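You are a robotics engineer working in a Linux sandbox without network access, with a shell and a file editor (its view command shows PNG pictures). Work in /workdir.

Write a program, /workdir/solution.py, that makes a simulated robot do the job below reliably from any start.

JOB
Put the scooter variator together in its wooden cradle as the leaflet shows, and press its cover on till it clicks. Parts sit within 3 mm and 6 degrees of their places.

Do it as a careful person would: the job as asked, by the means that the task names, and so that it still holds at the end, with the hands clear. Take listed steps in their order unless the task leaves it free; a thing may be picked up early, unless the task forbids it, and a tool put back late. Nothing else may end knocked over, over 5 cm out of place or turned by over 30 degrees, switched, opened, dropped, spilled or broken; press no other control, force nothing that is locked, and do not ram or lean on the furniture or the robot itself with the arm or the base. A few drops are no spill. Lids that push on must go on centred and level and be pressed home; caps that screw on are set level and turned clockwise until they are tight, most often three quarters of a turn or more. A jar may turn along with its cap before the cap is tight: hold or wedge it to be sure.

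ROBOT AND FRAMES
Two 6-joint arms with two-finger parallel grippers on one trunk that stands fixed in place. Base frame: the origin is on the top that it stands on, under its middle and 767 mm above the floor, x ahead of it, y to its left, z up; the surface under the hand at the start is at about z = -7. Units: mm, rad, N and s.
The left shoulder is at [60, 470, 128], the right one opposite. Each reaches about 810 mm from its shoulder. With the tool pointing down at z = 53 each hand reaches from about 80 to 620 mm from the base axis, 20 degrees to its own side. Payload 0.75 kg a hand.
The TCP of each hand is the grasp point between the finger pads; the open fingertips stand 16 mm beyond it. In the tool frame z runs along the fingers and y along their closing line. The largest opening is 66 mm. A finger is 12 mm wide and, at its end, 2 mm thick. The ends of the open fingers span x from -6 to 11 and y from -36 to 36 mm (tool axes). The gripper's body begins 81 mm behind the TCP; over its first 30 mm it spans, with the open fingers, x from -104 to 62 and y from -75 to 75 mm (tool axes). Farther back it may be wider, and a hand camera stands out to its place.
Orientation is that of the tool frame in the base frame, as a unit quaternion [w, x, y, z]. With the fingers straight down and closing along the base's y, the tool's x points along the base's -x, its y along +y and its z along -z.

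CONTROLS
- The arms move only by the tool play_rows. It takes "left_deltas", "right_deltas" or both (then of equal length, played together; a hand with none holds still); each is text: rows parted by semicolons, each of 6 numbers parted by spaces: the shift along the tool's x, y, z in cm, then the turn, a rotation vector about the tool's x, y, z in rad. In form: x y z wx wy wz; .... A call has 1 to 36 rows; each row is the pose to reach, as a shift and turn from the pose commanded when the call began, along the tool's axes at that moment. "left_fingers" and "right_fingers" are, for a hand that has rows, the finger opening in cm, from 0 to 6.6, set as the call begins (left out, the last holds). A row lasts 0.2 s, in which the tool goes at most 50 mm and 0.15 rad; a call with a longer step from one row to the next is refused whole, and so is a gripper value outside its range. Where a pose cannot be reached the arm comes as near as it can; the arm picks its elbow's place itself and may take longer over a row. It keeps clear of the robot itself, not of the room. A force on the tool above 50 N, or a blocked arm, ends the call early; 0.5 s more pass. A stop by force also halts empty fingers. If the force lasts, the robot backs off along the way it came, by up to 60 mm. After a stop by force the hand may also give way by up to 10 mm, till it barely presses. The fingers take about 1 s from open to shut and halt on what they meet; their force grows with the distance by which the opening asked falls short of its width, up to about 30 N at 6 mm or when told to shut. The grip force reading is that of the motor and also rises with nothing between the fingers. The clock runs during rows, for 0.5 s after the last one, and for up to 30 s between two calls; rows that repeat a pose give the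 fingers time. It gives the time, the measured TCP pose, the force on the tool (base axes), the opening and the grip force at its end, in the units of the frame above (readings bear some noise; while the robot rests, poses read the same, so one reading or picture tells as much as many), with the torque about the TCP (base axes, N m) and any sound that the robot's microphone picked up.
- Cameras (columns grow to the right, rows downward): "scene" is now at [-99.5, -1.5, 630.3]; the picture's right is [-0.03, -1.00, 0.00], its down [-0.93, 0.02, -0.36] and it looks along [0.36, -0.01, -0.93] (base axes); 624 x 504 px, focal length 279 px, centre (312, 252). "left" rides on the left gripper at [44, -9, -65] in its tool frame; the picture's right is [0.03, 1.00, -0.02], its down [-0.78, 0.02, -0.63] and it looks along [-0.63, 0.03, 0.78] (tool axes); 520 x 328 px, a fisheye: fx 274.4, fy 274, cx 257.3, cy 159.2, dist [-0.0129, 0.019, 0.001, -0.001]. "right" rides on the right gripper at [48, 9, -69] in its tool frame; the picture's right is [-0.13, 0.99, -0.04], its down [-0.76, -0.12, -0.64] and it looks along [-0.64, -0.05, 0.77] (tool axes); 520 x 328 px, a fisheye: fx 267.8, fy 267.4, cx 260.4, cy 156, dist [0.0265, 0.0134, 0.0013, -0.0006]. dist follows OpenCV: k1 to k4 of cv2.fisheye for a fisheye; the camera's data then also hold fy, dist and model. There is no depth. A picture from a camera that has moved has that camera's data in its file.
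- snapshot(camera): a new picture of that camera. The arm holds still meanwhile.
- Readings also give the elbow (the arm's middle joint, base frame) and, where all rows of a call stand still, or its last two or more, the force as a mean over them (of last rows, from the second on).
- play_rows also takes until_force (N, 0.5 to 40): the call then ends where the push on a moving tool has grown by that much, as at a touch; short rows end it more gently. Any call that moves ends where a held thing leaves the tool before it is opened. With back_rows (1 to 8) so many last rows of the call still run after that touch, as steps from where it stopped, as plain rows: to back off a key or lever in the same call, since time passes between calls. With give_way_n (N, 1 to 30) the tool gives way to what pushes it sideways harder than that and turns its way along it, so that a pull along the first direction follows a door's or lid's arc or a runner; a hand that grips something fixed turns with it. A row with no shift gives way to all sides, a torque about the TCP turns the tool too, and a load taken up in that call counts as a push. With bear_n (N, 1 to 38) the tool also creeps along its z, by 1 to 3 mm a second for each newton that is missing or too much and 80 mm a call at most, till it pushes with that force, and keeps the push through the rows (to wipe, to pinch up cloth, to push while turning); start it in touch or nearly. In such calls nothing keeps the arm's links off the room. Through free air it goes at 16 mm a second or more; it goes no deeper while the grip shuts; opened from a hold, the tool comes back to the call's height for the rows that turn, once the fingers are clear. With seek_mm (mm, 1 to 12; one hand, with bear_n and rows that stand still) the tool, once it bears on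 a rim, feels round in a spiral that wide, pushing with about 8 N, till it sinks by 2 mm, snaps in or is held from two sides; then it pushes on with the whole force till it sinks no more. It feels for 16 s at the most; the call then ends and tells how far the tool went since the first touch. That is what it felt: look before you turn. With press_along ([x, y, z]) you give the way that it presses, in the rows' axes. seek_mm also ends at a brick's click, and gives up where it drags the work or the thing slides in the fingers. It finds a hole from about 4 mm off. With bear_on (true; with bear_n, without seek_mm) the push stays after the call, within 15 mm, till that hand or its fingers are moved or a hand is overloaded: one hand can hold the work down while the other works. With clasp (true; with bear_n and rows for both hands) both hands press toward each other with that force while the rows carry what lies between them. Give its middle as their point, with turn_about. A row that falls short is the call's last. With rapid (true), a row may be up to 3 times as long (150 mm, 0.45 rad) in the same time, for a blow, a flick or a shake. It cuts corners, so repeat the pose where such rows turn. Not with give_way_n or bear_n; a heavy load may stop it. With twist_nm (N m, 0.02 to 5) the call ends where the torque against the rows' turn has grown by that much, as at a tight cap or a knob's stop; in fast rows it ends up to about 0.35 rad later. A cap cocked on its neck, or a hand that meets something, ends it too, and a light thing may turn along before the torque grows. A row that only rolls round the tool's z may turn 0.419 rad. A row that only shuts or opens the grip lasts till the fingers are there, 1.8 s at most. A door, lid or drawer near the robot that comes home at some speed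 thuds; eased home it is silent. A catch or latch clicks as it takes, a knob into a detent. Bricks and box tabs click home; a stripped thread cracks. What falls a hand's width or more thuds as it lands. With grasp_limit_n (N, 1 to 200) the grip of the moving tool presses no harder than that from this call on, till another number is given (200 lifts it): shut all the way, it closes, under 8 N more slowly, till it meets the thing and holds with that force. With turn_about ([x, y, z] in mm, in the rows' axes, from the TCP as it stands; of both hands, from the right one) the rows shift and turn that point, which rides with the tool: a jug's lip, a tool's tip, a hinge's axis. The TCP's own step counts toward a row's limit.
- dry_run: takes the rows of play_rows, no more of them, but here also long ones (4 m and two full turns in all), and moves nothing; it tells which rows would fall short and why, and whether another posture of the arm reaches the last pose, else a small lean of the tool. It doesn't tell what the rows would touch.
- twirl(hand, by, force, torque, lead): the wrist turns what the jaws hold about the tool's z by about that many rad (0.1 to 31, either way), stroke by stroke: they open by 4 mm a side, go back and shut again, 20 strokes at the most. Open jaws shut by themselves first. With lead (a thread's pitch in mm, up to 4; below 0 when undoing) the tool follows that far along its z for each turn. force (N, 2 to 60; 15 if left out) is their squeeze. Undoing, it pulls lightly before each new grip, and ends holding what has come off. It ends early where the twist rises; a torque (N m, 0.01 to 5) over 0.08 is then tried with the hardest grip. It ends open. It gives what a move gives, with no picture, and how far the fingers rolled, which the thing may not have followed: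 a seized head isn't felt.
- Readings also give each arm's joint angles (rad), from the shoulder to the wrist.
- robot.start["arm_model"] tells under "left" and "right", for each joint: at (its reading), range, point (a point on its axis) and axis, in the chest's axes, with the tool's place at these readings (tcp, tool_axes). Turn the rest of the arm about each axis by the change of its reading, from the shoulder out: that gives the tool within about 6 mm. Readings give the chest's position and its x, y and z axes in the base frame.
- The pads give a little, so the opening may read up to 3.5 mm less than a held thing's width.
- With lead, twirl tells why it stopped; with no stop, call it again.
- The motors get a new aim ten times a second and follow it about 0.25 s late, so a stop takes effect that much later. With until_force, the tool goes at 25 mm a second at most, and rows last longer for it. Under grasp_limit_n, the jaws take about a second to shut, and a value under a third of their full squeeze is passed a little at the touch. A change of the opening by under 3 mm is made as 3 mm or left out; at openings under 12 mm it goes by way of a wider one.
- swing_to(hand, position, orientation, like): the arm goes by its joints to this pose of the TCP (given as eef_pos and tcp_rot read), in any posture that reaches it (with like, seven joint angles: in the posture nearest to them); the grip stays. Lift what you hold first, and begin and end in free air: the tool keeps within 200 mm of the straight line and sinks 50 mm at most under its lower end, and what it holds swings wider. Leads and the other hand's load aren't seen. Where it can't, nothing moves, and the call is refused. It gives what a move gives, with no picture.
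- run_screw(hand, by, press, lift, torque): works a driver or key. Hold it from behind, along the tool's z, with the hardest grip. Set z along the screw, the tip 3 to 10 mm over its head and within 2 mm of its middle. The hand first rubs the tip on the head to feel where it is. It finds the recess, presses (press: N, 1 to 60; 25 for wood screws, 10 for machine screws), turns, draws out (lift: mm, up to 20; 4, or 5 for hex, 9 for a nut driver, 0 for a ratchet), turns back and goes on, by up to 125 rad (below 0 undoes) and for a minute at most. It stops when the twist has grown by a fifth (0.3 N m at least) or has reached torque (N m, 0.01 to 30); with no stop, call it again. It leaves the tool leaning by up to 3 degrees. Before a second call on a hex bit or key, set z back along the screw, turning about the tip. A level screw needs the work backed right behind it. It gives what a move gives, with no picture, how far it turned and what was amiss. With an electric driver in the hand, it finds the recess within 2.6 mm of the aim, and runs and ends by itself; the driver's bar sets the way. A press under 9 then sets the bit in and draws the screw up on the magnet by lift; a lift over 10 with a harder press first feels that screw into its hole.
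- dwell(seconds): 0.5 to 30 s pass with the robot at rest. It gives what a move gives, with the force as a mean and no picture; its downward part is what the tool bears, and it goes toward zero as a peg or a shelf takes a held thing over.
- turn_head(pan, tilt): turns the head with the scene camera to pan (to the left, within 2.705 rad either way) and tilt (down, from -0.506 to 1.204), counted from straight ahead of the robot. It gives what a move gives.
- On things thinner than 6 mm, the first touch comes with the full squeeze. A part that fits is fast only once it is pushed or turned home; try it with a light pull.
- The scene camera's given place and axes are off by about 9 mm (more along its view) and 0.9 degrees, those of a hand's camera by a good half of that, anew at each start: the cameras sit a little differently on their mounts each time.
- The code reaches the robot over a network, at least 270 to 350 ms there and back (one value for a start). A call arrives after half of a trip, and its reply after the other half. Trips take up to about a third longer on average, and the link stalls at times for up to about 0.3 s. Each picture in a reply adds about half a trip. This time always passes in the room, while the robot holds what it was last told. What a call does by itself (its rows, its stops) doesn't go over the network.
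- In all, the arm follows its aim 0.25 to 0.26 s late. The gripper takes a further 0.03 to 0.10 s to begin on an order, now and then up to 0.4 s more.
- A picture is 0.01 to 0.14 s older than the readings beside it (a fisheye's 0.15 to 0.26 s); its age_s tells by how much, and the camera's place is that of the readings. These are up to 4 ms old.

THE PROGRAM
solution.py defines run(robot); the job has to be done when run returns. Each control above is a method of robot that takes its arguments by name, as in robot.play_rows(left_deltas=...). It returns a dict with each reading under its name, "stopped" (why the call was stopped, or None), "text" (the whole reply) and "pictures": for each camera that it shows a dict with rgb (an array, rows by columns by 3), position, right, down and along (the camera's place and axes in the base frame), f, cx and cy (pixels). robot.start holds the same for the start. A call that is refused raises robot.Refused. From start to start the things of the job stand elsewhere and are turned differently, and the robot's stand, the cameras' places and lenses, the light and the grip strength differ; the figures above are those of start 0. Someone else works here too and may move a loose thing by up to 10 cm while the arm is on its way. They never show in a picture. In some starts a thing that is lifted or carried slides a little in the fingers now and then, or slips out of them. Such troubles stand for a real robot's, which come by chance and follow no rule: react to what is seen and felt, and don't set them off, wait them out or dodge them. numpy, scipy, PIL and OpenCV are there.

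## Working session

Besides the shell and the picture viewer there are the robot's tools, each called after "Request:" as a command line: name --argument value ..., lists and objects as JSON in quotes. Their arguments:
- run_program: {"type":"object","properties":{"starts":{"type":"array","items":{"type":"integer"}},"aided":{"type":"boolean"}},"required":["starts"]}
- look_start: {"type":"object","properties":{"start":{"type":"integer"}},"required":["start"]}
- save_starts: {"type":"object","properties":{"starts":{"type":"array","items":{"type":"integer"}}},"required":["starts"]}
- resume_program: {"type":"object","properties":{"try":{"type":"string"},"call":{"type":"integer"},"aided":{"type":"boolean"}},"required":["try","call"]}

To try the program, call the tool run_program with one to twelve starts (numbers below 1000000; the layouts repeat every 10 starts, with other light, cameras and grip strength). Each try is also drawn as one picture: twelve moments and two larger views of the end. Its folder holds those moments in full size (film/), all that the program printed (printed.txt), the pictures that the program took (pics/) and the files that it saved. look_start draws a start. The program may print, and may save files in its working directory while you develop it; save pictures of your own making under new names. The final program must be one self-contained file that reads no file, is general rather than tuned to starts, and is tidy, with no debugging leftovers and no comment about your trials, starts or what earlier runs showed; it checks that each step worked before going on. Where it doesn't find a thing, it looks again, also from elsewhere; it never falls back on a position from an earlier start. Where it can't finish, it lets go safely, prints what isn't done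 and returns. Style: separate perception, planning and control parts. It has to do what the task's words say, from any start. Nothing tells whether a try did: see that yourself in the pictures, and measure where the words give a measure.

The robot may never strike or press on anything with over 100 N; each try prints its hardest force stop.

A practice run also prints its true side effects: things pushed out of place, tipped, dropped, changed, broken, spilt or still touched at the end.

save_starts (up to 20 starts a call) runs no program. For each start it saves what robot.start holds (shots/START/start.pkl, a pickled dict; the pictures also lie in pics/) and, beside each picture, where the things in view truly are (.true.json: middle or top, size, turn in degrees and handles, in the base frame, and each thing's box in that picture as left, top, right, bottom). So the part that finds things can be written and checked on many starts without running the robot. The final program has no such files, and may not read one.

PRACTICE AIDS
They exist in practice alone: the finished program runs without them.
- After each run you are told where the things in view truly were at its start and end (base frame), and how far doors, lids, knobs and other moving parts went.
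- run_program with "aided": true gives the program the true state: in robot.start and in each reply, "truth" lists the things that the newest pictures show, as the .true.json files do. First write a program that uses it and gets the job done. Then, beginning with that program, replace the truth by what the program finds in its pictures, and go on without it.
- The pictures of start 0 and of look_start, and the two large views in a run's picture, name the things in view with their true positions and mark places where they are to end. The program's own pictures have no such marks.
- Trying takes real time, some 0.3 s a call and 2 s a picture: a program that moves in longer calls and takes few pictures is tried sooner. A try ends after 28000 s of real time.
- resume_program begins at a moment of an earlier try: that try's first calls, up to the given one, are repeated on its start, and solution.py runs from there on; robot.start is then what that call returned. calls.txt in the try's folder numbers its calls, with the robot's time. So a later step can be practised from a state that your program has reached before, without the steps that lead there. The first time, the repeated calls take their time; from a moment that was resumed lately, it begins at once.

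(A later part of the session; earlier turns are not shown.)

```bash
cd /workdir; cat src/00_head.py src/10_geometry.py src/15_shapes.py
```

```text
"""Assembles a scooter variator: six rollers, the ramp plate, three slide pieces and the cover.

The arms first survey the bench, and the survey pictures calibrate their joints and cameras.
Every part is then found by fitting its edge model to hand-camera pictures: where it lies,
how it sits in the fingers, and how it has come to rest in the pulley.

Units are mm, rad and N. Poses are 4 x 4 matrices, in the base frame unless named otherwise.
"""
import itertools
from dataclasses import dataclass, field
from functools import cached_property

import cv2
import numpy as np
from scipy import ndimage
from scipy.optimize import least_squares
from scipy.spatial import ConvexHull
from scipy.spatial.transform import Rotation

HANDS = ("left", "right")
DEG = np.pi / 180
X, Y, Z = np.eye(3)


class Setback(Exception):
    """An attempt went wrong; it may be made again after a fresh look."""


class Unfinished(Exception):
    """A step of the job can't be completed."""


# ======================================================================================
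# Geometry
# ======================================================================================

def pose_of(rotation=np.eye(3), position=(0, 0, 0)):
    pose = np.eye(4)
    pose[:3, :3], pose[:3, 3] = rotation, position
    return pose


def shift(x=0.0, y=0.0, z=0.0):
    return pose_of(position=(x, y, z))


def turn(axis, angle):
    return pose_of(cv2.Rodrigues(np.asarray(axis, float) * angle)[0])


def twist(step):
    """The pose made of a shift step[:3] and a rotation vector step[3:6]."""
    return shift(*step[:3]) @ turn(step[3:6], 1.0)


def untwist(pose):
    return np.r_[pose[:3, 3], Rotation.from_matrix(pose[:3, :3]).as_rotvec()]


def inverse(pose):
    return pose_of(pose[:3, :3].T, -pose[:3, :3].T @ pose[:3, 3])


def apply(pose, points):
    return np.asarray(points, float) @ pose[:3, :3].T + pose[:3, 3]


def length(vectors):
    return np.linalg.norm(vectors, axis=-1)


def unit(vectors):
    return vectors / (length(vectors)[..., None] + 1e-12)


def wrap(angle, period=2 * np.pi):
    return (angle + period / 2) % period - period / 2


def heading(vector):
    return np.arctan2(vector[1], vector[0])


def angle_between(a, b):
    return np.arccos(np.clip(unit(a) @ unit(b), -1, 1))


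def grid(*axes):
    """All combinations of the given values, one to a row."""
    return np.stack(np.meshgrid(*axes, indexing="ij"), -1).reshape(-1, len(axes)).astype(float)


class Chain:
    """Kinematics of one arm: waist, shoulder, elbow and a spherical wrist."""

    def __init__(self, start, hand):
        model = start["arm_model"][hand]
        self.used = [k for k, axis in enumerate(model["axis"]) if any(axis)]
        to_zero, points, axes = np.eye(4), [], []
        for k in self.used:
            point, axis = np.array(model["point"][k]), unit(np.array(model["axis"][k]))
            points.append(apply(to_zero, point))
            axes.append(to_zero[:3, :3] @ axis)
            to_zero = to_zero @ shift(*point) @ turn(axis, -model["at"][k]) @ shift(*-point)
        self.signs = np.sign(np.sum(axes, axis=1))
        self.low, self.high = np.sort(np.array(model["range"])[self.used].T * self.signs, axis=0)
        chest = np.round(start["chest position"])
        self.shoulder = chest + points[1]
        self.upper = (points[2] - points[1]) * (1, 0, 1)
        self.fore = length(points[4] - points[2])
        self.hand = length(apply(to_zero, model["tcp"]) - points[4])
        axes = Rotation.from_matrix(np.transpose(model["tool_axes"])).as_matrix()
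        self.start_pose = pose_of(axes, chest + model["tcp"])

    def forward(self, joints):
        a = joints
        elbow = shift(*self.shoulder) @ turn(Z, a[0]) @ turn(Y, a[1]) @ shift(*self.upper)
        wrist = elbow @ turn(Y, a[2]) @ shift(z=self.fore)
        return wrist @ turn(Z, a[3]) @ turn(Y, a[4]) @ turn(Z, a[5]) @ shift(z=self.hand)

    def solve(self, pose):
        """Joint angles for a tool pose, elbow up; a pose too far away stretches the arm."""
        wrist = pose[:3, 3] - self.hand * pose[:3, 2] - self.shoulder
        upper, crook = length(self.upper), np.arctan2(self.upper[0], self.upper[2])
        cosine = (wrist @ wrist - upper ** 2 - self.fore ** 2) / (2 * upper * self.fore)
        bend = np.arccos(np.clip(cosine, -1, 1))
        inner = np.arctan2(self.fore * np.sin(bend), upper + self.fore * np.cos(bend))
        waist, lift = heading(wrist), np.arctan2(length(wrist[:2]), wrist[2]) - inner - crook
        m = (turn(Z, waist) @ turn(Y, lift + bend + crook))[:3, :3].T @ pose[:3, :3]
        return np.array([waist, lift, bend + crook, np.arctan2(m[1, 2], m[0, 2]),
                         np.arccos(np.clip(m[2, 2], -1, 1)), np.arctan2(m[2, 1], -m[2, 0])])

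    def room(self, joints):
        """The angle left to the nearest joint limit or singular posture."""
        return min(*(joints - self.low), *(self.high - joints), joints[2] - 0.4, joints[4] - 0.2)


# ======================================================================================
# Models of the parts and the hand
#
# Edges are arrays with a point and its tangent in each row. Bulk is a list of rough blocks
# for the hands to keep off. The sizes are nominal: one scale factor, measured on the
# pulley, applies to all parts.
# ======================================================================================

SKIN = 0.2      # solids are this much smaller than their edges, so as not to hide them


def lines(*corners, spacing=0.8):
    """Edge samples along a chain of straight lines."""
    rows = []
    for a, b in itertools.pairwise(np.array(corners, float)):
        count = max(1, round(length(b - a) / spacing))
        rows += [np.r_[a + (b - a) * (k + 1) / (count + 1), unit(b - a)] for k in range(count)]
    return np.array(rows)


def ring(radius, z, count, start=0.0, end=2 * np.pi):
    """Edge samples along an arc about the z axis."""
    angles = start + (np.arange(count) + 0.5) / count * (end - start)
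    cos, sin, flat = np.cos(angles), np.sin(angles), np.zeros(count)
    return np.c_[radius * cos, radius * sin, flat + z, -sin, cos, flat]


def flanks(eye, radius, bottom, top):
    """The two outlines of a cylinder about the z axis, as seen from eye."""
    spread = np.arccos(min(1.0, radius / (length(eye[:2]) + 1e-9)))
    edge = lines((radius, 0, bottom), (radius, 0, top))
    return np.vstack([turned(edge, turn(Z, heading(eye) + side * spread)) for side in (1, -1)])


def turned(edges, pose):
    return apply(pose, edges.reshape(-1, 3)).reshape(-1, 6)


def around(edges, count):
    return np.vstack([turned(edges, turn(Z, 2 * np.pi * k / count)) for k in range(count)])


def mirrored(*edges):
    return np.vstack([*edges, np.vstack(edges) * (1, -1, 1, 1, -1, 1)])


def sector(points, count):
    """Radius, then x and |y| within the nearest of count equal sectors, then z."""
    radius = np.hypot(points[..., 0], points[..., 1])
    angle = wrap(np.arctan2(points[..., 1], points[..., 0]), 2 * np.pi / count)
    return radius, radius * np.cos(angle), np.abs(radius * np.sin(angle)), points[..., 2]


def within(values, low, high):
    return (values > low + SKIN) & (values < high - SKIN)


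def block(half_x, half_y, bottom, top, rounding=0.0, pose=np.eye(4)):
    return inverse(pose @ shift(z=(bottom + top) / 2)), np.array([half_x, half_y, (top - bottom) / 2]), rounding


def drum(radius, bottom, top, pose=np.eye(4)):
    return block(0, 0, bottom, top, radius, pose)


class Shape:
    """What has only bulk; the parts add their edges and tell which points they hide."""

    def __init__(self, *bulk):
        self.bulk = bulk or getattr(self, "bulk", ())

    def outlines(self, eye):
        return np.zeros((0, 6))

    def contains(self, points):
        return np.zeros(points.shape[:-1], bool)


class Board(Shape):
    """Origin in the middle of the top, x toward the leaflet."""
    half_x, half_y, thickness, rails = 109.5, 267.0, 11.0, 3.0
    bulk = [block(half_x, half_y, -thickness, 0)]

    @cached_property
    def edges(self):
        x, y = self.half_x, self.half_y
        return mirrored(lines((-x, 0, 0), (-x, y, 0), (x, y, 0), (x, 0, 0), spacing=5))


class Pulley(Shape):
    """Origin on the top of the hub, x toward one of the three guide ribs."""
    name = "pulley"
    bore, hub, rim_inner, rim_outer, rim_top = 9.67, 15.8, 45.16, 47.73, 2.13
    wedge_top, channel = -6.8, 8.7
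    rib_inner, rib_outer, rib_half, rib_top, rib_ridge = 36.6, 45.2, 1.85, 9.6, 0.9
    cradle_inner, cradle_outer, cradle_top = 51.28, 61.0, -17.26
    height = 30.7
    bulk = [drum(cradle_outer, -height, cradle_top), drum(cradle_inner, cradle_top, -10),
            drum(rim_outer + 0.5, cradle_top, rim_top),
            *[block(4.5, 1.8, 0, 10.2, pose=turn(Z, k * 120 * DEG) @ shift(41)) for k in range(3)]]

    @cached_property
    def edges(self):
        wedge = turned(mirrored(lines((18, self.channel, self.wedge_top),
                                      (42, self.channel, self.wedge_top), spacing=2)), turn(Z, 30 * DEG))
        rib = mirrored(lines((self.rib_inner, self.rib_half, -6), (self.rib_inner, self.rib_half, 7.5)),
                       lines((self.rib_outer, self.rib_half, 3), (self.rib_outer, self.rib_half, 7.5)),
                       lines((37.5, self.rib_ridge, self.rib_top), (44, self.rib_ridge, self.rib_top)))
        return np.vstack([ring(self.bore, 0, 48), ring(self.hub, 0, 60), around(wedge, 6), around(rib, 3),
                          ring(self.rim_inner, self.rim_top, 96), ring(self.rim_outer, self.rim_top, 96),
                          ring(self.cradle_inner, self.cradle_top, 96)])

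    def outlines(self, eye):
        return flanks(eye, self.hub, -6, 0)

    def contains(self, points):
        r, x, y, z = sector(points, 3)
        across = sector(apply(turn(Z, 30 * DEG), points), 6)[2]
        return (within(r, self.bore, self.hub) & (z < -SKIN)
                | within(r, self.rim_inner, self.rim_outer) & (z < self.rim_top - SKIN)
                | within(x, self.rib_inner, self.rib_outer) & (y < self.rib_half - SKIN) & (z < 8.5)
                | (r < self.rim_inner) & (across > self.channel) & (z < self.wedge_top - SKIN)
                | within(r, self.rim_inner, self.cradle_outer) & (z < self.cradle_top - SKIN))


class Roller(Shape):
    """Origin in the middle, y along the axis."""
    name = "roller"
    radius, half, bevel, core = 8.65, 6.8, 0.55, 6.2
    to_axis = turn(X, -90 * DEG)
    bulk = [drum(radius, -half, half, to_axis)]

    @cached_property
    def edges(self):
        face = np.vstack([ring(self.radius - self.bevel / 2, self.half - self.bevel / 2, 48),
                          ring(self.core, self.half, 24)])
        return mirrored(turned(face, self.to_axis))

    def outlines(self, eye):
        return turned(flanks(apply(inverse(self.to_axis), eye), self.radius, -5.5, 5.5), self.to_axis)

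    def contains(self, points):
        radial = np.hypot(points[..., 0], points[..., 2]) - self.radius
        axial = np.abs(points[..., 1]) - self.half
        return (radial < -SKIN) & (axial < -SKIN) & (radial + axial < -self.bevel - SKIN)


class Plate(Shape):
    """Origin in the middle of the underside, x toward one of the three notches."""
    name = "ramp plate"
    radius, thickness, notch_floor, notch_half = 44.3, 2.0, 33.0, 5.66
    bore, hub, hub_shoulder, hub_face, height, fillet = 6.16, 13.1, 10.2, 12.3, 11.5, 16.2
    bulk = [drum(radius, -3, thickness), drum(hub, 0, height)]

    @cached_property
    def edges(self):
        gap, top = np.arcsin(self.notch_half / self.radius), self.thickness
        notch = mirrored(lines((self.notch_floor, 0, top), (self.notch_floor, self.notch_half, top),
                               (self.radius - 0.5, self.notch_half, top), spacing=0.6))
        rim = [ring(self.radius, z, 36, gap, 120 * DEG - gap) for z in (0, top)]
        return np.vstack([around(np.vstack([notch, *rim]), 3), ring(self.bore, self.height, 36),
                          ring(self.hub_face, self.height, 30), ring(self.fillet, top, 30)])

    def outlines(self, eye):
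        return flanks(eye, self.hub, 5, self.hub_shoulder)

    def contains(self, points):
        r, x, y, z = sector(points, 3)
        notch = (x > self.notch_floor - SKIN) & (y < self.notch_half + SKIN)
        return ((r < self.radius - SKIN) & within(z, 0, self.thickness) & ~notch
                | (r < self.hub - SKIN) & within(z, 0, self.height))


class Slide(Shape):
    """A U-shaped head on a narrower stem. Origin in the middle, z to the head, x out of the slot."""
    name = "slide piece"
    half_x, half_y, half_z = 6.2, 7.35, 7.24
    shoulder, stem_back, stem_half, slot_floor, slot_half, bevel = -1.5, -4.3, 5.55, -1.06, 1.94, 1.0
    bulk = [block(half_x, half_y, -half_z, half_z)]

    @cached_property
    def edges(self):
        x, y, z, slot = self.half_x, self.half_y, self.half_z, self.slot_half
        neck, back, stem, bevel = self.shoulder, self.stem_back, self.stem_half, self.bevel
        posts = [(-x, y, neck, z), (x, y, neck, z), (x, slot, 1 - z, z),
                 (back, stem, 1 - z, neck), (x, stem, 1 - z, neck)]
        return mirrored(
            lines((-x, 0, z), (-x, y, z), (x, y, z), (x, slot, z),
                  (self.slot_floor, slot, z), (self.slot_floor, 0, z)),
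            lines((-x, 0, neck), (-x, y, neck), (x, y, neck), (x, stem, neck),
                  (back, stem, neck), (back, 0, neck)),
            lines((back + bevel, 0, -z), (back + bevel, stem - bevel, -z), (x, stem - bevel, -z),
                  (x, slot, -z), (self.slot_floor, slot, -z), (self.slot_floor, 0, -z)),
            *[lines((a, b, low), (a, b, high)) for a, b, low, high in posts])

    def contains(self, points):
        x, y, z = points[..., 0], np.abs(points[..., 1]), points[..., 2]
        head = (x > SKIN - self.half_x) & (y < self.half_y - SKIN) & (z > self.shoulder + SKIN)
        stem = (x > self.stem_back + self.bevel) & (y < self.stem_half - self.bevel)
        slot = (x > self.slot_floor - SKIN) & (y < self.slot_half + SKIN)
        return (head | stem) & ~slot & (x < self.half_x - SKIN) & within(z, -self.half_z, self.half_z)


class Cover(Shape):
    """Origin in the middle of the skirt's lower edge."""
    name = "cover"
    neck_inner, neck, height, roof, roof_radius = 16.75, 18.0, 28.7, 19.25, 45.56
    wall, wall_top, skirt, skirt_top, radius = 46.7, 18.0, 49.2, 8.9, 49.5
    bulk = [drum(radius, 0, roof), drum(neck, 0, height)]

    @cached_property
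    def edges(self):
        return np.vstack([ring(self.neck_inner, self.height, 60), ring(self.neck, self.roof, 40),
                          ring(self.roof_radius, self.roof, 90), ring(self.skirt, self.skirt_top, 60),
                          ring(self.wall, self.wall_top, 60), ring(self.radius, 0, 90)])

    def outlines(self, eye):
        return flanks(eye, self.neck, self.roof + 1, self.height - 1)

    def contains(self, points):
        r, z = np.hypot(points[..., 0], points[..., 1]), points[..., 2]
        return ((r < self.neck - SKIN) & within(z, 0, self.height)
                | (r < self.wall - SKIN) & within(z, 0, self.roof)
                | (r < self.skirt - SKIN) & within(z, 0, self.skirt_top))


class Fingers(Shape):
    """Two wedges that meet at their tips, in the tool frame."""
    tips = np.array([3.3, 0.25, 16.0])

    def __init__(self, opening):
        super().__init__()
        self.half = opening / 2

    def section(self, depth):
        """The corners of the finger on the +y side, this far behind its tip."""
        bulge = np.interp(depth, (0, 55, 62, 70, 80), (0, 0, 4, 5, 1))
        back, front = -2 - 0.39 * depth, 8.5 + 0.27 * depth + bulge
        inner, outer = self.half + 0.11 * depth, self.half + min(1.8 + 0.47 * depth, 31)
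        return np.array([(x, y, self.tips[2] - depth) for x, y in
                         ((back, inner), (front, inner), (front, outer), (back, outer))])

    @cached_property
    def edges(self):
        outline = np.vstack([lines((-19.72, 5.05, -34.57), (-1.62, 0, 15.43), spacing=2),
                             lines((-0.5, 0, 15.43), (7, 0, 15.43), spacing=0.5),
                             lines((8.42, 2.24, 14.43), (13.0, 12.41, -8.57), spacing=1)])
        return mirrored(outline + (0, self.half, 0, 0, 0, 0)) + (0, self.tips[1], 0, 0, 0, 0)

    @cached_property
    def surface(self):
        """Points all over the hand: fingers, finger rail, the two cameras and the wrist."""
        rims = [lines(*self.section(depth), self.section(depth)[0], spacing=3 + depth / 4)[:, :3]
                for depth in (0, 5, 10, 16, 24, 36, 50, 70)]
        corners = [self.section(depth) for depth in (0, 3, 6, 10, 15, 20, 28, 36, 46, 58, 70)]
        blocks = [grid((-25, 0, 25), (50, 75), (-66, -95)), grid((38, 64), (0, 24), (-60, -92)),
                  grid((-107, -85, -60), (0, 24), (-92,)), grid((-117,), (0, 24), (-120,)),
                  grid((-80, -40, 0, 40), (0, 40), (-140,)), grid((-45, 0, 45), (0, 45), (-180, -230))]
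        side = np.vstack([*rims, *corners, *blocks])
        return np.vstack([side, side * (1, -1, 1)])


BOARD, PULLEY, ROLLER, PLATE, SLIDE, COVER = Board(), Pulley(), Roller(), Plate(), Slide(), Cover()


@dataclass(eq=False)
class Thing:
    """A shape at a pose; match tells how well its edges were borne out, from 0 to 1."""
    shape: object
    pose: np.ndarray
    scale: float = 1.0
    match: float = 0.0
    evidence: float = 0.0

    @property
    def position(self):
        return self.pose[:3, 3]

    def at(self, pose):
        return Thing(self.shape, pose, self.scale)

    def to_base(self, points):
        return apply(self.pose, np.asarray(points, float) * self.scale)

    def to_own(self, points):
        return apply(inverse(self.pose), points) / self.scale

    def contains(self, points):
        return self.shape.contains(self.to_own(points))

    def distance(self, points):
        """How far points are from the thing's bulk; below zero inside it."""
        own, nearest = self.to_own(points), np.inf
        for to_block, half, rounding in self.shape.bulk:
            over = np.abs(apply(to_block, own)) - half
            beside = length(np.maximum(over[..., :2], 0)) + np.minimum(over[..., :2].max(-1), 0) - rounding
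            outside = np.hypot(np.maximum(beside, 0), np.maximum(over[..., 2], 0))
            nearest = np.minimum(nearest, outside + np.minimum(np.maximum(beside, over[..., 2]), 0))
        return nearest * self.scale
```

```bash
cd /workdir; cat src/20_views.py src/25_fit.py src/28_bench.py
```

```text
# ======================================================================================
# Perception: pictures
# ======================================================================================

def sample(image, pixels):
    """Bilinear image values at pixel positions of any shape (..., 2)."""
    flat = np.asarray(pixels, np.float32).reshape(-1, 2)
    padded = np.zeros((len(flat) // 1024 + 1, 1024, 2), np.float32)
    padded.reshape(-1, 2)[:len(flat)] = flat
    values = cv2.remap(image, padded, None, cv2.INTER_LINEAR)
    values = values.reshape(-1, *image.shape[2:])[:len(flat)]
    return values.reshape(pixels.shape[:-1] + image.shape[2:])


def blur(image, sigma):
    return cv2.GaussianBlur(image.astype(np.float32), (0, 0), sigma)


def disc(radius):
    return cv2.getStructuringElement(cv2.MORPH_ELLIPSE, (2 * radius + 1, 2 * radius + 1))


def told_camera_pose(picture):
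    axes = np.transpose([picture["right"], picture["down"], picture["along"]])
    return pose_of(Rotation.from_matrix(axes).as_matrix(), picture["position"])


class Lens:
    """A pinhole or fisheye projection."""

    def __init__(self, picture):
        self.focal = np.array([picture["f"], picture.get("fy", picture["f"])])
        self.centre = np.array([picture["cx"], picture["cy"]])
        self.fisheye = picture.get("model") == "fisheye"
        self.terms = [*picture["dist"][::-1], 1.0] if self.fisheye else None

    def project(self, points):
        radius = np.hypot(points[..., 0], points[..., 1]) + 1e-9
        angle = np.minimum(np.arctan2(radius, points[..., 2]), 1.5)
        reach = angle * np.polyval(self.terms, angle ** 2) if self.fisheye else np.tan(angle)
        return points[..., :2] * (reach / radius)[..., None] * self.focal + self.centre

    def rays(self, pixels):
        flat = (np.asarray(pixels, float) - self.centre) / self.focal
        reach = length(flat) + 1e-9
        angle = reach if self.fisheye else np.arctan(reach)
        for _ in range(8 if self.fisheye else 0):
            angle = reach / np.polyval(self.terms, angle ** 2)
        return np.concatenate([flat * (np.sin(angle) / reach)[..., None], np.cos(angle)[..., None]], -1)


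class View:
    """A picture with the pose of its camera; for a hand camera also the state of that hand."""

    def __init__(self, picture, rig=None, joints=None, opening=None):
        self.rgb, self.lens = np.ascontiguousarray(picture["rgb"]), Lens(picture)
        self.picture, self.rig, self.joints, self.opening = picture, rig, joints, opening
        self.camera = told_camera_pose(picture)
        if rig:
            self.place()

    def place(self):
        """Takes over the present calibration of the arm."""
        self.tool = self.rig.tool_pose(self.joints)
        self.camera = self.tool @ self.rig.mount
        vars(self).pop("clear", None)

    @property
    def eye(self):
        return self.camera[:3, 3]

    def project(self, points):
        return self.lens.project((points - self.eye) @ self.camera[:3, :3])

    def rays(self, pixels):
        return self.lens.rays(pixels) @ self.camera[:3, :3].T

    def on_level(self, pixels, height):
        """Where the pixels' rays meet a level plane."""
        rays = self.rays(pixels)
        return self.eye + rays * ((height - self.eye[2]) / np.minimum(rays[..., 2], -0.05))[..., None]

    @cached_property
    def gradients(self):
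        """Colour change per pixel, rightward and downward, evened out between light and dark."""
        image = blur(np.sqrt(self.rgb + np.float32(16)) * 24, 0.7)
        return tuple(cv2.Scharr(image, -1, *order, scale=1 / 32) for order in ((1, 0), (0, 1)))

    @cached_property
    def grain(self):
        """The size of the gradient where the picture shows nothing but noise."""
        right, down = self.gradients
        return 1.0 + float(np.percentile(np.hypot(length(right), length(down))[:120], 25))

    @cached_property
    def edge_field(self):
        return edge_field(*self.gradients, 2.5 * self.grain)

    @cached_property
    def clear(self):
        """1 where the picture shows the room, 0 on the fingers and along the border."""
        mask = np.zeros(self.rgb.shape[:2], np.float32)
        mask[1:-1, 1:-1] = 1
        if self.rig:
            sections = np.array([Fingers(self.opening).section(depth) for depth in range(0, 96, 5)])
            for side in (1, -1):
                pixels = np.round(self.project(apply(self.tool, sections * (1, side, 1)))).astype(np.int32)
                for pair in itertools.pairwise(pixels):
                    cv2.fillConvexPoly(mask, cv2.convexHull(np.vstack(pair)), 0)
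        return cv2.erode(mask, disc(2))

    def shows(self, points):
        return sample(self.clear, self.project(np.asarray(points, float))) > 0.99

    def edge_strength(self, pixels, normals):
        """How much more the colour changes along the given directions than across them."""
        right, down = (sample(gradient, pixels) for gradient in self.gradients)
        cos, sin = normals[..., :1], normals[..., 1:]
        excess = (right * cos + down * sin) ** 2 - (down * cos - right * sin) ** 2
        return np.sqrt(np.maximum(excess.sum(-1), 0))


def edge_field(right, down, floor):
    """Edge directions as vectors of twice the angle; of length 1 where contrast is well over floor."""
    xx, yy, xy = (right * right).sum(-1), (down * down).sum(-1), (right * down).sum(-1)
    return np.dstack([xx - yy, 2 * xy]) / (xx + yy + floor ** 2)[..., None]


# ======================================================================================
# Perception: fitting edge models
# ======================================================================================

SIGHT_STEPS = np.r_[0.5, np.arange(1, 12), np.arange(12, 48, 1.6)]


def visible_edges(thing, view, blockers=()):
    """Points, pixels, picture normals and pixels per mm of the edge samples that a view shows."""
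    edges = np.vstack([thing.shape.edges, thing.shape.outlines(thing.to_own(view.eye))])
    edges = edges[view.shows(thing.to_base(edges[:, :3]))]
    points = thing.to_base(edges[:, :3])
    sight = points[:, None] + unit(view.eye - points)[:, None] * SIGHT_STEPS[:, None]
    free = ~np.any([body.contains(sight).any(1) for body in (thing, *blockers)], axis=0)
    points, tangents = points[free], edges[free, 3:] @ thing.pose[:3, :3].T
    pixels = view.project(points)
    along = view.project(points + 0.5 * tangents) - view.project(points - 0.5 * tangents)
    return points, pixels, unit(along)[:, ::-1] * (1, -1), length(along)


def doubled(normals):
    return np.c_[normals[:, 0] ** 2 - normals[:, 1] ** 2, 2 * normals[:, 0] * normals[:, 1]]


def nearest_edges(view, pixels, normals, reach):
    """For each sample, how far along its normal the picture's edge lies, and how sure that is."""
    offsets = np.arange(-reach - 0.5, reach + 0.6, 0.5)
    profile = view.edge_strength(pixels[:, None] + normals[:, None] * offsets[:, None], normals[:, None])
    before, here, after = profile[:, :-2], profile[:, 1:-1], profile[:, 2:]
    appeal = np.sqrt(here) * ((here > before) & (here >= after)) * np.exp(-(offsets[1:-1] / reach) ** 2)
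    best = np.arange(len(pixels)), appeal.argmax(1)
    before, here, after = before[best], here[best], after[best]
    between = 0.25 * (after - before) / np.maximum(2 * here - before - after, 1e-6)
    sureness = (appeal[best] > 0) * here ** 2 / (here ** 2 + (3 * view.grain) ** 2)
    return offsets[1:-1][best[1]] + np.clip(between, -0.25, 0.25), sureness


def assess(thing, views, blockers=()):
    """Sets the share of the thing's edges that the views bear out, and the evidence for it."""
    agreed = total = 0.0
    for view in views:
        _, pixels, normals, lengths = visible_edges(thing, view, blockers)
        agreed += (sample(view.edge_field, pixels) * doubled(normals)).sum(1) @ lengths
        total += lengths.sum()
    thing.match, thing.evidence = agreed / max(total, 25.0), agreed - 0.3 * total
    return thing


def fit(guess, views, freedom, reaches=(4, 3, 2, 1.5, 1.5), blockers=(), axes=np.eye(3), prior=None):
    """Moves a thing until its edges lie on those of the views.

    freedom gives the likely departure from prior (by default the guess): three shifts and
    three turns along axes, and optionally the scale.
    """
    freedom = np.r_[freedom, 0.0][:7]
    prior, thing = prior or guess, guess.at(guess.pose)
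    for reach in reaches:
        rows, misses, weights = [], [], []
        for view in views:
            points, pixels, normals, _ = visible_edges(thing, view, blockers)
            miss, sureness = nearest_edges(view, pixels, normals, reach)
            pull = np.stack([((view.project(points + 0.1 * e) - pixels) * normals).sum(1) * 10
                             for e in np.eye(3)], 1)
            lever = points - thing.position
            rows.append(np.c_[pull @ axes, np.cross(lever, pull) @ axes, (pull * lever).sum(1)])
            misses.append(miss)
            weights.append(sureness)
        rows, misses, weights = np.vstack(rows) * freedom, np.hstack(misses), np.hstack(weights)
        gone = np.r_[(thing.position - prior.position) @ axes,
                     untwist(thing.pose @ inverse(prior.pose))[3:] @ axes, thing.scale / prior.scale - 1]
        gone, step = gone / np.where(freedom > 0, freedom, np.inf), np.zeros(7)
        for tolerance in (reach, reach / 2, reach / 3):
            weighted = rows.T * (weights / (1 + ((misses - rows @ step) / tolerance) ** 2))
            step = np.linalg.solve(weighted @ rows + np.eye(7), weighted @ misses - gone)
        step = step * freedom
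        rotation = turn(axes @ step[3:6], 1.0)[:3, :3] @ thing.pose[:3, :3]
        thing = Thing(thing.shape, pose_of(rotation, thing.position + axes @ step[:3]),
                      thing.scale * (1 + step[6]))
    return assess(thing, views, blockers)


def sweep(guesses, views, offsets, softness=1.0, blockers=()):
    """Tries each guess at each offset; returns the guesses at their best offsets, best first."""
    fields = [blur(view.edge_field, softness) for view in views]
    found = []
    for guess in guesses:
        votes = np.zeros(len(offsets))
        for view, soft in zip(views, fields):
            points, _, normals, lengths = (part[::2] for part in visible_edges(guess, view, blockers))
            moved = sample(soft, view.project(points + offsets[:, None]))
            votes += ((moved * doubled(normals)).sum(-1) - 0.2) @ lengths
        found.append(guess.at(shift(*offsets[votes.argmax()]) @ guess.pose))
        found[-1].evidence = votes.max()
    return sorted(found, key=lambda thing: -thing.evidence)


def level_offsets(radius, step):
    steps = np.arange(-np.floor(radius / step), np.floor(radius / step) + 1) * step
    offsets = grid(steps, steps, [0])
    return offsets[length(offsets) <= radius + 0.01]


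# ======================================================================================
# Perception: the bench
# ======================================================================================

class Bench:
    """What is known of the work place: the board, the fixtures round it and the parts."""

    def __init__(self, board, shoulders):
        self.board, self.table = board, board.position[2] - BOARD.thickness
        self.pulley, self.loose, self.fitted = None, [], []
        feet = [shift(*shoulder[:2]) for shoulder in shoulders]
        self.fixtures = [Thing(Shape(drum(55, -10, 25), drum(35, 0, 700),
                                     *[block(115, 115, -10, 20, pose=foot) for foot in feet],
                                     *[drum(85, 0, 170, foot) for foot in feet]), np.eye(4))]

    @property
    def leaflet(self):
        """The space kept free for the leaflet, which leans back from the board's far edge."""
        lean = shift(BOARD.half_x + 2) @ turn(Y, 33 * DEG) @ shift(40)
        return Thing(Shape(block(40, 255, -40, 350, pose=lean)), self.board.pose, self.board.scale)

    @property
    def parts(self):
        return [*filter(None, [self.pulley]), *self.fitted, *self.loose]

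    def off_board(self, points):
        """How far points lie outside the board's outline; below zero within it."""
        return (np.abs(self.board.to_own(points)[..., :2]) - (BOARD.half_x, BOARD.half_y)).max(-1)

    def level(self, points):
        """The height of the board or the table under points."""
        return self.table + (self.off_board(points) < 0) * BOARD.thickness * self.board.scale

    def ground(self, cell):
        """A map of points on the board and the table round it."""
        xs, ys = np.arange(-300, 190, cell), np.arange(-420, 480, cell)
        points = apply(self.board.pose, grid(xs, ys, [0])).reshape(len(xs), len(ys), 3)
        points[..., 2] = self.level(points)
        return points

    def distance(self, points, ignore=()):
        """How far points are from everything but the ignored things."""
        bodies = [self.board, self.leaflet, *self.fixtures]
        bodies += [part for part in self.parts if length(points - part.position).min() < 110]
        return np.min([points[..., 2] - self.table,
                       *[body.distance(points) for body in bodies if body not in ignore]], axis=0)


def find_board(view):
    """The place where a rectangle of the board's size is bluest against its surroundings."""
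    cell, rim, best = 3.0, 12, (0.0, None)
    steps = np.arange(-600, 600, cell)
    plane = grid(steps, steps, [0]).reshape(len(steps), len(steps), 3)
    blueness = np.clip(np.log(view.rgb + np.float32(12)) @ np.float32([-1, 0, 1]), -0.2, 0.5)
    size = np.round(np.array([BOARD.half_y, BOARD.half_x]) / cell).astype(int) * 2 + 1
    for angle in np.arange(-90, 90, 1) * DEG:
        frame = shift(300, 0, 5) @ turn(Z, angle)
        image = sample(blueness, view.project(apply(frame, plane)))
        inner, exact, outer = (cv2.boxFilter(image, -1, size + more, normalize=False) for more in (-rim, 0, rim))
        contrast = ((exact - inner) / (size.prod() - (size - rim).prod()) + exact / size.prod()
                    - 2 * (outer - exact) / ((size + rim).prod() - size.prod()))
        _, score, _, (column, row) = cv2.minMaxLoc(contrast * (length(plane) < 300))
        if score > best[0]:
            best = score, frame @ shift(*plane[row, column])
    return Thing(BOARD, best[1]) if best[0] > 0.2 else None
```

```bash
cd /workdir; cat src/30_calibration.py src/50_plan.py
```

```text
# ======================================================================================
# Perception: calibrating the arms and their cameras
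# ======================================================================================

class Rig:
    """An arm's kinematics and camera mount, with corrections to what the robot tells of them."""
    likely_errors = np.repeat([0.01, 0.03, 4.0, 0.008], 3)     # arm, wrist, mount shift, mount turn

    def __init__(self, start, hand):
        self.hand, self.chain = hand, Chain(start, hand)
        self.told_mount = inverse(self.chain.start_pose) @ told_camera_pose(start["pictures"][hand])
        self.adjust(np.zeros(12))

    def adjust(self, errors):
        self.errors = errors
        self.mount = shift(*errors[6:9]) @ self.told_mount @ turn(errors[9:], 1.0)

    def tool_pose(self, joints):
        return self.chain.forward(joints + self.errors[:6])

    def joints_for(self, pose):
        return self.chain.solve(pose) - self.errors[:6]

    def room(self, pose):
        return self.chain.room(self.joints_for(pose))


def sight_fingers(views):
    """Finds the fingers in the mean of one hand's pictures, and moves its camera mount to suit.

    Returns a function that gives the misses on the fingers' outline with the present mount.
    """
    rig, first = views[0].rig, views[0]
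    picture = dict(first.picture, rgb=np.mean([view.rgb for view in views], 0).astype(np.uint8))
    mean = View(picture, rig, first.joints, np.median([view.opening for view in views]))
    mean.clear = np.ones_like(mean.clear)
    steps = np.arange(-14, 14.1, 1.0)
    fingers = sweep([Thing(Fingers(mean.opening), mean.tool)], [mean], grid(steps, steps, steps[::2]), 2.0)[0]
    fingers = fit(fingers, [mean], (5, 5, 5, 0.01, 0.01, 0.01), (8, 6, 4, 3, 2, 1.5))
    if fingers.match < 0.5:
        raise Unfinished(f"the {rig.hand} camera doesn't show its fingers")
    points, pixels, normals, _ = visible_edges(fingers, mean)
    points, mount = fingers.to_own(points), inverse(fingers.pose) @ mean.camera
    rig.adjust(np.r_[rig.errors[:6], (mount - rig.told_mount)[:3, 3],
                     untwist(inverse(rig.told_mount) @ mount)[3:]])
    return lambda: ((mean.lens.project(apply(inverse(rig.mount), points)) - pixels) * normals).sum(1)


def patch_shift(window, patch):
    """Where a patch lies in a window, from its middle; None without a good and sharp match."""
    scores = cv2.matchTemplate(window, patch, cv2.TM_CCOEFF_NORMED)
    _, best, _, (x, y) = cv2.minMaxLoc(scores)
    if best < 0.8 or min(x, y) == 0 or max(x, y) == len(scores) - 1:
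        return None
    near = scores[y - 1:y + 2, x - 1:x + 2].astype(float)
    cross = (near[2, 2] + near[0, 0] - near[0, 2] - near[2, 0]) / 4
    curve = np.array([[near[1, 0] + near[1, 2] - 2 * best, cross], [cross, near[0, 1] + near[2, 1] - 2 * best]])
    if np.linalg.eigvalsh(curve)[1] > -0.025:
        return None
    slope = (near[1, 2] - near[1, 0]) / 2, (near[2, 1] - near[0, 1]) / 2
    return (x, y) - np.linalg.solve(curve, slope) - len(scores) // 2


class Marks:
    """Stains, corners and other marks on the ground, each seen in several views."""
    half = 11

    def __init__(self, views, ground, reach, count):
        """ground is a map of points; marks are sought within reach cells, count of them a view."""
        maps = [self.flattened(view, ground) for view in views]
        wide, tracks = self.half + reach, []
        fresh = np.zeros(ground.shape[:2], np.uint8)
        fresh[wide:-wide, wide:-wide] = 1
        for own, (image, valid) in enumerate(maps):
            corners = cv2.goodFeaturesToTrack(np.tanh(image / 6), count, 0.02, self.half,
                                              mask=valid & fresh, blockSize=11)
            for x, y in [] if corners is None else corners[:, 0].astype(int):
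                patch = image[y - self.half:y + self.half + 1, x - self.half:x + self.half + 1]
                track = [(own, x, y)]
                for other, (rival, usable) in enumerate(maps):
                    if other != own and usable[y, x]:
                        step = patch_shift(rival[y - wide:y + wide + 1, x - wide:x + wide + 1], patch)
                        if step is not None and usable[round(y + step[1]), round(x + step[0])]:
                            track.append((other, x + step[0], y + step[1]))
                if len(track) >= 3:
                    tracks.append(track)
                    cv2.circle(fresh, (x, y), 4, 0, -1)
        if len(tracks) < 20:
            raise Unfinished("the hand cameras show too few marks to calibrate the arms")
        sightings, sizes = np.vstack(tracks), [len(track) for track in tracks]
        self.views, self.seer = views, sightings[:, 0].astype(int)
        self.mark, self.firsts = np.repeat(np.arange(len(tracks)), sizes), np.cumsum([0, *sizes[:-1]])
        points = np.stack([ndimage.map_coordinates(ground[..., k], sightings.T[:0:-1], order=1)
                           for k in range(3)], 1)
        cameras = np.array([view.camera for view in views])[self.seer]
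        self.sights = np.einsum("nij,ni->nj", cameras[:, :3, :3], points - cameras[:, :3, 3])
        self.trust = np.ones(len(points))

    def flattened(self, view, ground):
        """The view's fine detail laid on the ground, and where that is fit for matching."""
        pixels, sight = view.project(ground), view.eye - ground
        valid = (sample(view.clear, pixels) > 0.99) & (sight[..., 2] > 0.5 * length(sight))
        image = sample(blur(view.rgb.mean(2), 0.5), pixels)
        kernel = np.ones((2 * self.half + 5,) * 2)
        return blur(image, 0.8) - blur(image, 4), cv2.erode(valid.astype(np.uint8), kernel, borderValue=0)

    def triangulate(self):
        """The marks' places, how unsure their heights are, and each sighting's miss in pixels."""
        for view in self.views:
            view.place()
        cameras, focal = np.array([view.camera for view in self.views])[self.seer], self.views[0].lens.focal[0]
        eyes, rays = cameras[:, :3, 3], np.einsum("nij,nj->ni", cameras[:, :3, :3], unit(self.sights))
        pulls = np.eye(3) - rays[:, :, None] * rays[:, None]
        pulls *= ((self.trust * focal / length(self.sights)) ** 2)[:, None, None]
        spread = np.linalg.inv(np.add.reduceat(pulls, self.firsts) + 1e-12 * np.eye(3))
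        points = (spread @ np.add.reduceat(pulls @ eyes[..., None], self.firsts))[..., 0]
        return points, np.sqrt(spread[:, 2, 2] + 1), np.cross(rays, unit(points[self.mark] - eyes)) * focal


def calibrate(views, bench):
    """Finds the rigs' errors and the table's height, such that all views agree on the marks."""
    rigs = list(dict.fromkeys(view.rig for view in views))
    finger_misses = [sight_fingers([view for view in views if view.rig is rig]) for rig in rigs]
    state = np.r_[np.hstack([rig.errors / Rig.likely_errors for rig in rigs]), bench.table]

    def adopt(state):
        for rig, errors in zip(rigs, state[:-1].reshape(-1, 12)):
            rig.adjust(errors * Rig.likely_errors)
        for view in views:
            view.place()
        bench.table = state[-1]

    def misses(state, marks, on_table, noise):
        adopt(state)
        points, _, sighted = marks.triangulate()
        return np.r_[(sighted * marks.trust[:, None]).ravel(), (points[:, 2] - bench.table) * on_table,
                     np.hstack([miss() for miss in finger_misses]) * 0.7, state[:-1] * noise]

    for cell, reach, count, noises in ((1.6, 24, 25, (8, 4, 2, 1)), (0.9, 6, 40, (1, 0.5, 0.3)),
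                                       (0.7, 3, 60, (0.3, 0.25, 0.25))):
        adopt(state)
        marks = Marks(views, bench.ground(cell), reach, count)
        for noise in noises:
            for _ in range(3):
                points, unsure, sighted = marks.triangulate()
                marks.trust = 1 / np.hypot(1, length(sighted) / noise)
            rise = (points[:, 2] - bench.table) / unsure
            terms = marks, (bench.off_board(points) > 15) / unsure / (1 + (rise / noise / 1.5) ** 2), noise
            now = misses(state, *terms)
            slopes = [(misses(state + nudge, *terms) - now) * 1000 for nudge in np.eye(len(state)) / 1000]
            state = state - np.linalg.lstsq(np.transpose(slopes), now, rcond=None)[0]
            adopt(state)
    if np.median(length(marks.triangulate()[2])) > 1.0:
        raise Unfinished("the arms could not be calibrated")


# ======================================================================================
# Planning
# ======================================================================================

WIDE = 66.0                             # the largest finger opening
SIGHT_LINE = unit(np.array([-0.52, 0.0, 0.85]))     # from a hand camera, past the fingertips


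def hand_pose(tips, yaw, pitch=0.0, roll=0.0):
    """The tool pose with its fingertips at a point; a positive pitch turns the camera downward."""
    return shift(*tips) @ turn(Z, yaw) @ turn(Y, np.pi + pitch) @ turn(X, roll) @ shift(*-Fingers.tips)


def tips_of(pose):
    return apply(pose, Fingers.tips)


def clearance(bench, pose, fingers, ignore=()):
    """The gap between the hand and anything else, less an allowance that grows toward the wrist."""
    allowance = 0.04 * (Fingers.tips[2] - fingers.surface[:, 2])
    return (bench.distance(apply(pose, fingers.surface), ignore) - allowance).min()


def straight(start, goal, step):
    """Poses that take the fingertips along a line, ending with goal."""
    spin, way = untwist(inverse(start) @ goal)[3:], tips_of(goal) - tips_of(start)
    count = int(max(length(way) / step, length(spin) / min(0.12, step / 100))) + 1
    return [pose_of(start[:3, :3], tips_of(start) + way * k / count) @ turn(spin, k / count)
            @ shift(*-Fingers.tips) for k in range(1, count + 1)]


def crossing(rig, start, goal):
    """Like straight, but the hand turns the way that its joints allow."""
    first, last, way = rig.joints_for(start), rig.joints_for(goal), tips_of(goal) - tips_of(start)
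    shares = np.linspace(0, 1, 9)
    spin = max(length(untwist(inverse(a) @ b)[3:]) for a, b in
               itertools.pairwise(rig.tool_pose(first + (last - first) * share) for share in shares))
    shares = np.linspace(0, 1, int(max(length(way) / 30, spin * 8 / 0.135)) + 2)[1:]
    return [pose_of(rig.tool_pose(first + (last - first) * share)[:3, :3], tips_of(start) + way * share)
            @ shift(*-Fingers.tips) for share in shares]


def playable(rig, poses):
    joints = np.array([rig.joints_for(pose) for pose in poses])
    return min(map(rig.chain.room, joints)) > 0 and np.abs(np.diff(joints, axis=0)).max(initial=0) < 0.6


def plan_route(rig, bench, start, goal, opening, load=None):
    """The lowest safe way up, across and down to goal; load is a held thing, in the tool frame."""
    fingers, top = Fingers(opening), max(tips_of(start)[2], tips_of(goal)[2])

    def gap(pose):
        carried = [bench.distance(apply(pose, load.to_base(load.shape.edges[::3, :3]))).min()] if load else []
        return min([clearance(bench, pose, fingers), *carried])

    best, widest = None, min(1.0, gap(start) - 2)
    for level in (-np.inf, *(top + np.array([-60, -30, 0, 15, 30, 50, 80, 120]))):
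        up, over = (shift(z=max(0, level - tips_of(pose)[2])) @ pose for pose in (start, goal))
        across = crossing(rig, up, over)
        route = [*straight(start, up, 20)[:-1], up, *across[:-1], over, *straight(over, goal, 20)]
        if playable(rig, route) and (narrowest := min(map(gap, [up, *across]))) > widest:
            best, widest = route, narrowest
        if widest > 7:
            break
    return best


def viewpoint(rig, target, distance, yaw, pitch, roll=0.0):
    """The tool pose from which the camera sees target between the open fingers."""
    rotation = hand_pose((0, 0, 0), yaw, pitch, roll)[:3, :3]
    return pose_of(rotation, target - rotation @ (rig.mount[:3, 3] * (1, 0, 1) + SIGHT_LINE * distance))


def usable(rig, bench, pose, gap=12):
    return rig.room(pose) > 0.12 and clearance(bench, pose, OPEN_HAND) > gap


def plan_survey(rig, bench, variant=0):
    """Viewpoints that show this hand's side of the bench from many directions."""
    side = np.sign(rig.chain.shoulder[1])
    spots = [(40, 330), (-60, 300), (-170, 240), (-50, 180), (50, 200), (60, 70), (-30, 60), (-160, 110),
             (-140, -20), (-50, 130), (-150, 190), (0, 260), (-110, 280), (70, 320)]
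    poses = []
    for index, (x, y) in enumerate(spots):
        target = apply(bench.board.pose, (x, y if side > 0 else -0.8 * y, 0))
        phase = index / (len(spots) - 1)
        wish = np.array([(phase - 0.5) * 4.2 * side * (-1) ** variant, (0.45, 0.0, 0.25)[(index + variant) % 3],
                         (-0.3, 0.3)[index % 2], 215])
        options = wish + grid(np.arange(-1.5, 1.6, 0.25), (0, -0.2, 0.2), (0, -wish[2]), (0, 30))
        for yaw, pitch, roll, distance in options[np.argsort(np.abs(options - wish) @ (1, 2, 2, 0.01))]:
            pose = viewpoint(rig, target, distance, heading(target - rig.chain.shoulder) + yaw, pitch, roll)
            if usable(rig, bench, pose, 35) and apply(pose, OPEN_HAND.surface)[:, 2].min() > bench.table + 95:
                poses.append(pose)
                break
    return poses


OPEN_HAND = Fingers(WIDE)
```

```bash
cd /workdir; cat src/60_arm.py dev/x2.py dev/hooks.py dev/lib.py dev/build.sh
```

```text
# ======================================================================================
# Control: the arms
# ======================================================================================

class Arm:
    """Moves one hand through true tool poses.

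    Friction makes each joint trail its aim by a nearly fixed angle, so the aims lead the wanted
    angles by that much; the leads are learnt from where the joints come to rest.
    """

    def __init__(self, robot, hand):
        self.robot, self.hand, self.rig = robot, hand, Rig(robot.start, hand)
        self.chain = self.rig.chain
        self.sag, self.slack = np.array([0, 12, 6, 0, 0, 0]) / 1000, np.array([2.5, 12, 8, 2, 2.5, 2]) / 1000
        self.read(robot.start)
        self.aim, self.load = self.joints, None

    @property
    def pose(self):
        return self.rig.tool_pose(self.joints)

    def read(self, reply):
        """Takes in a reply; the joint angles are sharpened with the finer readings of the tool."""
        self.reply, self.opening = reply, reply[f"{self.hand}_gripper_width"]
        joints = np.array(reply[f"{self.hand}_joint angles"])[self.chain.used] * self.chain.signs
        rotation = Rotation.from_quat(np.roll(reply[f"{self.hand}_tcp_rot"], -1)).as_matrix()
        to_tool, noise = inverse(self.chain.forward(joints)), np.repeat([0.1, 0.0007], 3)
        miss = untwist(to_tool @ pose_of(rotation, reply[f"{self.hand}_eef_pos"])) / noise
        nudges = np.eye(6) * 0.0005
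        slopes = np.array([untwist(to_tool @ self.chain.forward(joints + nudge)) for nudge in nudges]) / noise
        self.joints = joints + nudges @ np.linalg.solve(slopes @ slopes.T + np.eye(6), slopes @ miss)

    def anchor(self):
        """Commands the present pose outright, so that later rows count from a known pose."""
        self.aim, pose = self.joints, self.chain.forward(self.joints)
        orientation = np.roll(Rotation.from_matrix(pose[:3, :3]).as_quat(), 1)
        self.read(self.robot.swing_to(hand=self.hand, position=pose[:3, 3].tolist(), orientation=orientation.tolist(),
                                      like=[float(angle) for angle in self.reply[f"{self.hand}_joint angles"]]))

    def play(self, aims, opening=None, **options):
        """Plays joint aims as rows; steps that are too long for one row are divided."""
        rows = []
        for before, after in itertools.pairwise([self.aim, *aims]):
            step = untwist(inverse(self.chain.forward(before)) @ self.chain.forward(after))
            rows += list(np.linspace(before, after, int(max(length(step[:3]) / 48, length(step[3:]) / 0.146)) + 2)[1:])
        if opening is not None:
            options[f"{self.hand}_fingers"] = float(np.clip(opening, 0, WIDE)) / 10
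        for batch in np.array_split(rows, (len(rows) + 35) // 36):
            to_tool = inverse(self.chain.forward(self.aim))
            steps = [untwist(to_tool @ self.chain.forward(aim)) / (10, 10, 10, 1, 1, 1) for aim in batch]
            options[f"{self.hand}_deltas"] = "; ".join(" ".join(f"{v:.6f}" for v in step) for step in steps)
            self.read(self.robot.play_rows(**options))
            self.aim = batch[-1]
            if self.reply["stopped"] or "out of reach" in self.reply["text"]:
                reason = self.reply["stopped"] or "a pose was out of reach"
                self.anchor()
                raise Setback(f"the {self.hand} arm stopped: {reason}")

    def follow(self, poses, opening=None, **options):
        """Goes through poses in free air, a row each."""
        reached, ways, aims = self.joints, np.zeros(6), []
        for pose in poses:
            step = self.rig.joints_for(pose) - reached
            moving = np.abs(step) > 0.001
            reached, ways = reached + step * moving, np.where(moving, np.sign(step), ways)
            aims.append(reached - self.sag + ways * self.slack)
        self.play(aims + aims[-1:], opening, **options)
        miss = np.clip(self.joints - reached, -0.012, 0.012) * np.abs(ways)
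        self.sag += miss * (0.1, 0.5, 0.4, 0.1, 0.1, 0.1)
        self.slack = np.maximum(self.slack - 0.1 * miss * ways, 0)

    def nudge(self, move, **options):
        """Shifts the command; unlike a change of its orientation, that hardly shakes the hand."""
        self.play([self.chain.solve(shift(*move) @ self.chain.forward(self.aim))], **options)

    def look(self):
        picture = self.robot.snapshot(camera=self.hand)["pictures"][self.hand]
        return View(picture, self.rig, self.joints, self.opening)


def run(robot):
    arms={h:Arm(robot,h) for h in HANDS};rec=[];s=int(_os.getcwd().split('start')[-1])
    board=find_board(View(robot.start['pictures']['scene']))
    bench=Bench(board,[a.chain.shoulder for a in arms.values()]);views=[]
    def go(a,p,more=()):
        r=plan_route(a.rig,bench,a.pose,p,WIDE)
        if r is None: LOG('no route');return False
        a.follow(r+list(more));return True
    park={h:hand_pose((290,440*s,170),0) for h,s in zip(HANDS,(1,-1))}
    for h,a in arms.items():
        a.anchor();go(a,park[h])
    for h in ('right','left'):
        a=arms[h]
        for p in plan_survey(a.rig,bench):
            if go(a,p): views.append(a.look())
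        if h=='right': go(a,park[h])
        LOG(a.sag*1e3,a.slack*1e3)
    _pk.dump(([(v.rig.hand,v.picture,v.joints,v.opening) for v in views],robot.start),open('survey.pkl','wb'))
    rng=np.random.default_rng(s)
    for k in range(8):
        mode=k%4;p=hand_pose(board.position+[rng.uniform(-40,40),rng.uniform(-40,40)+200*(k>3)*(s%2),75],rng.uniform(-2,0));hi=shift(z=20)@p
        if not go(a,shift(z=35)@p,straight(shift(z=35)@p,hi,6)): continue
        rad=turn(Z,a.joints[0])[:3,0];B=np.array([rad,np.cross(Z,rad),Z]);E=[B@(tips_of(a.pose)-tips_of(p))];w=np.sign(a.aim[0]-a.joints[0])
        for i in range(8):
            e=E[-1];z=20-2.5*(i+1)
            if mode==0: a.follow([shift(z=z)@p])
            elif mode==1: a.nudge(B.T@[-.5*e[0],-.9*e[1],min(0,z-e[2])])
            elif mode==2:
                t=-.6*e[1]*(abs(e[1])>.25)
                if t*w<0: w=-w;t+=w*1.0
                a.nudge(B.T@[-.35*e[0],t,min(0,.6*(z-e[2])-.4*2.5)])
            else: a.nudge(B.T@[-.5*e[0],-.9*e[1],min(0,.6*(z-e[2])-.4*2.5)],give_way_n=30)
            E.append(B@(tips_of(a.pose)-tips_of(p)))
        rec.append((mode,length((tips_of(p)-a.chain.shoulder)[:2]),np.array(E),untwist(inverse(p)@a.pose)[3:]))
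    _pk.dump(rec,open('rec.pkl','wb'))

# ---------------------------------------------------------------- dev hooks
import pickle as _pk, time as _tm, traceback as _tb, os as _os, sys as _sys
np.set_printoptions(precision=2,suppress=True,linewidth=190)
cv2.setNumThreads(1)
_LOG=[None];_R=[None]
def LOG(*a):
    if _LOG[0] is None: _LOG[0]=open('log.txt','a',buffering=1)
    r=_R[0];print('[%d %.0f]'%(r.n,r.t) if r else '',*a,file=_LOG[0])
class _Rec:
    def __init__(s,robot):
        s._r=robot;s.start=robot.start;s.Refused=robot.Refused;s.n=0;s.t=0;s.truth=robot.start.get('truth')
        s.f=open('log.pkl','wb') if type(robot).__name__!='Replay' else None;s.put(('start',{},robot.start));_R[0]=s
    def put(s,x):
        if s.f: _pk.dump(x,s.f);s.f.flush()
    def __getattr__(s,name):
        def call(**k):
            try: r=getattr(s._r,name)(**k)
            except s.Refused as e: s.put((name,k,str(e)));s.n+=1;LOG('REFUSED',name,e);raise
            s.n+=1;s.t=r.get('time_s',s.t);s.put((name,k,r))
            if r.get('truth'): s.truth=r['truth']
            odd=[l for l in r['text'].split('\n') if l and not l.startswith(('time_s','left_','right_','chest','head pan','left joints','right joints'))]
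            if name!='snapshot' and (r.get('stopped') or odd): LOG('!!',name,r.get('stopped'),odd)
            return r
        return call
_run=run
def run(robot):
    t=_tm.process_time()
    try: _run(_Rec(robot))
    except Exception:
        LOG(_tb.format_exc());print('EXC',_tb.format_exc()[-300:])
    LOG('end; cpu',round(_tm.process_time()-t))
import glob,pickle,time,sys,json,os
sys.path.insert(0,'/workdir/dev')
for _f in sorted(glob.glob('/workdir/src/*.py')): exec(compile(open(_f).read(),_f,'exec'))
np.set_printoptions(precision=2,suppress=True,linewidth=190)
cv2.setNumThreads(1)
from mont import *
def truth_of(s):
    T={}
    for f in glob.glob(f'/workdir/shots/{s}/pics/*.true.json'):
        d=json.load(open(f));d=d if isinstance(d,list) else d.get('things',d)
        for t in d:T[(t['name'],tuple(t.get('centre',t.get('top',()))))]=t
    return list(T.values())
def calls(run):
    f=open(run+'/log.pkl','rb');L=[]
    try:
        while 1:L.append(pickle.load(f))
    except Exception: return L
#!/bin/bash
# build.sh [main file] : dev build with hooks
cd /workdir; cat src/*.py "$@" dev/hooks.py > solution.py
```

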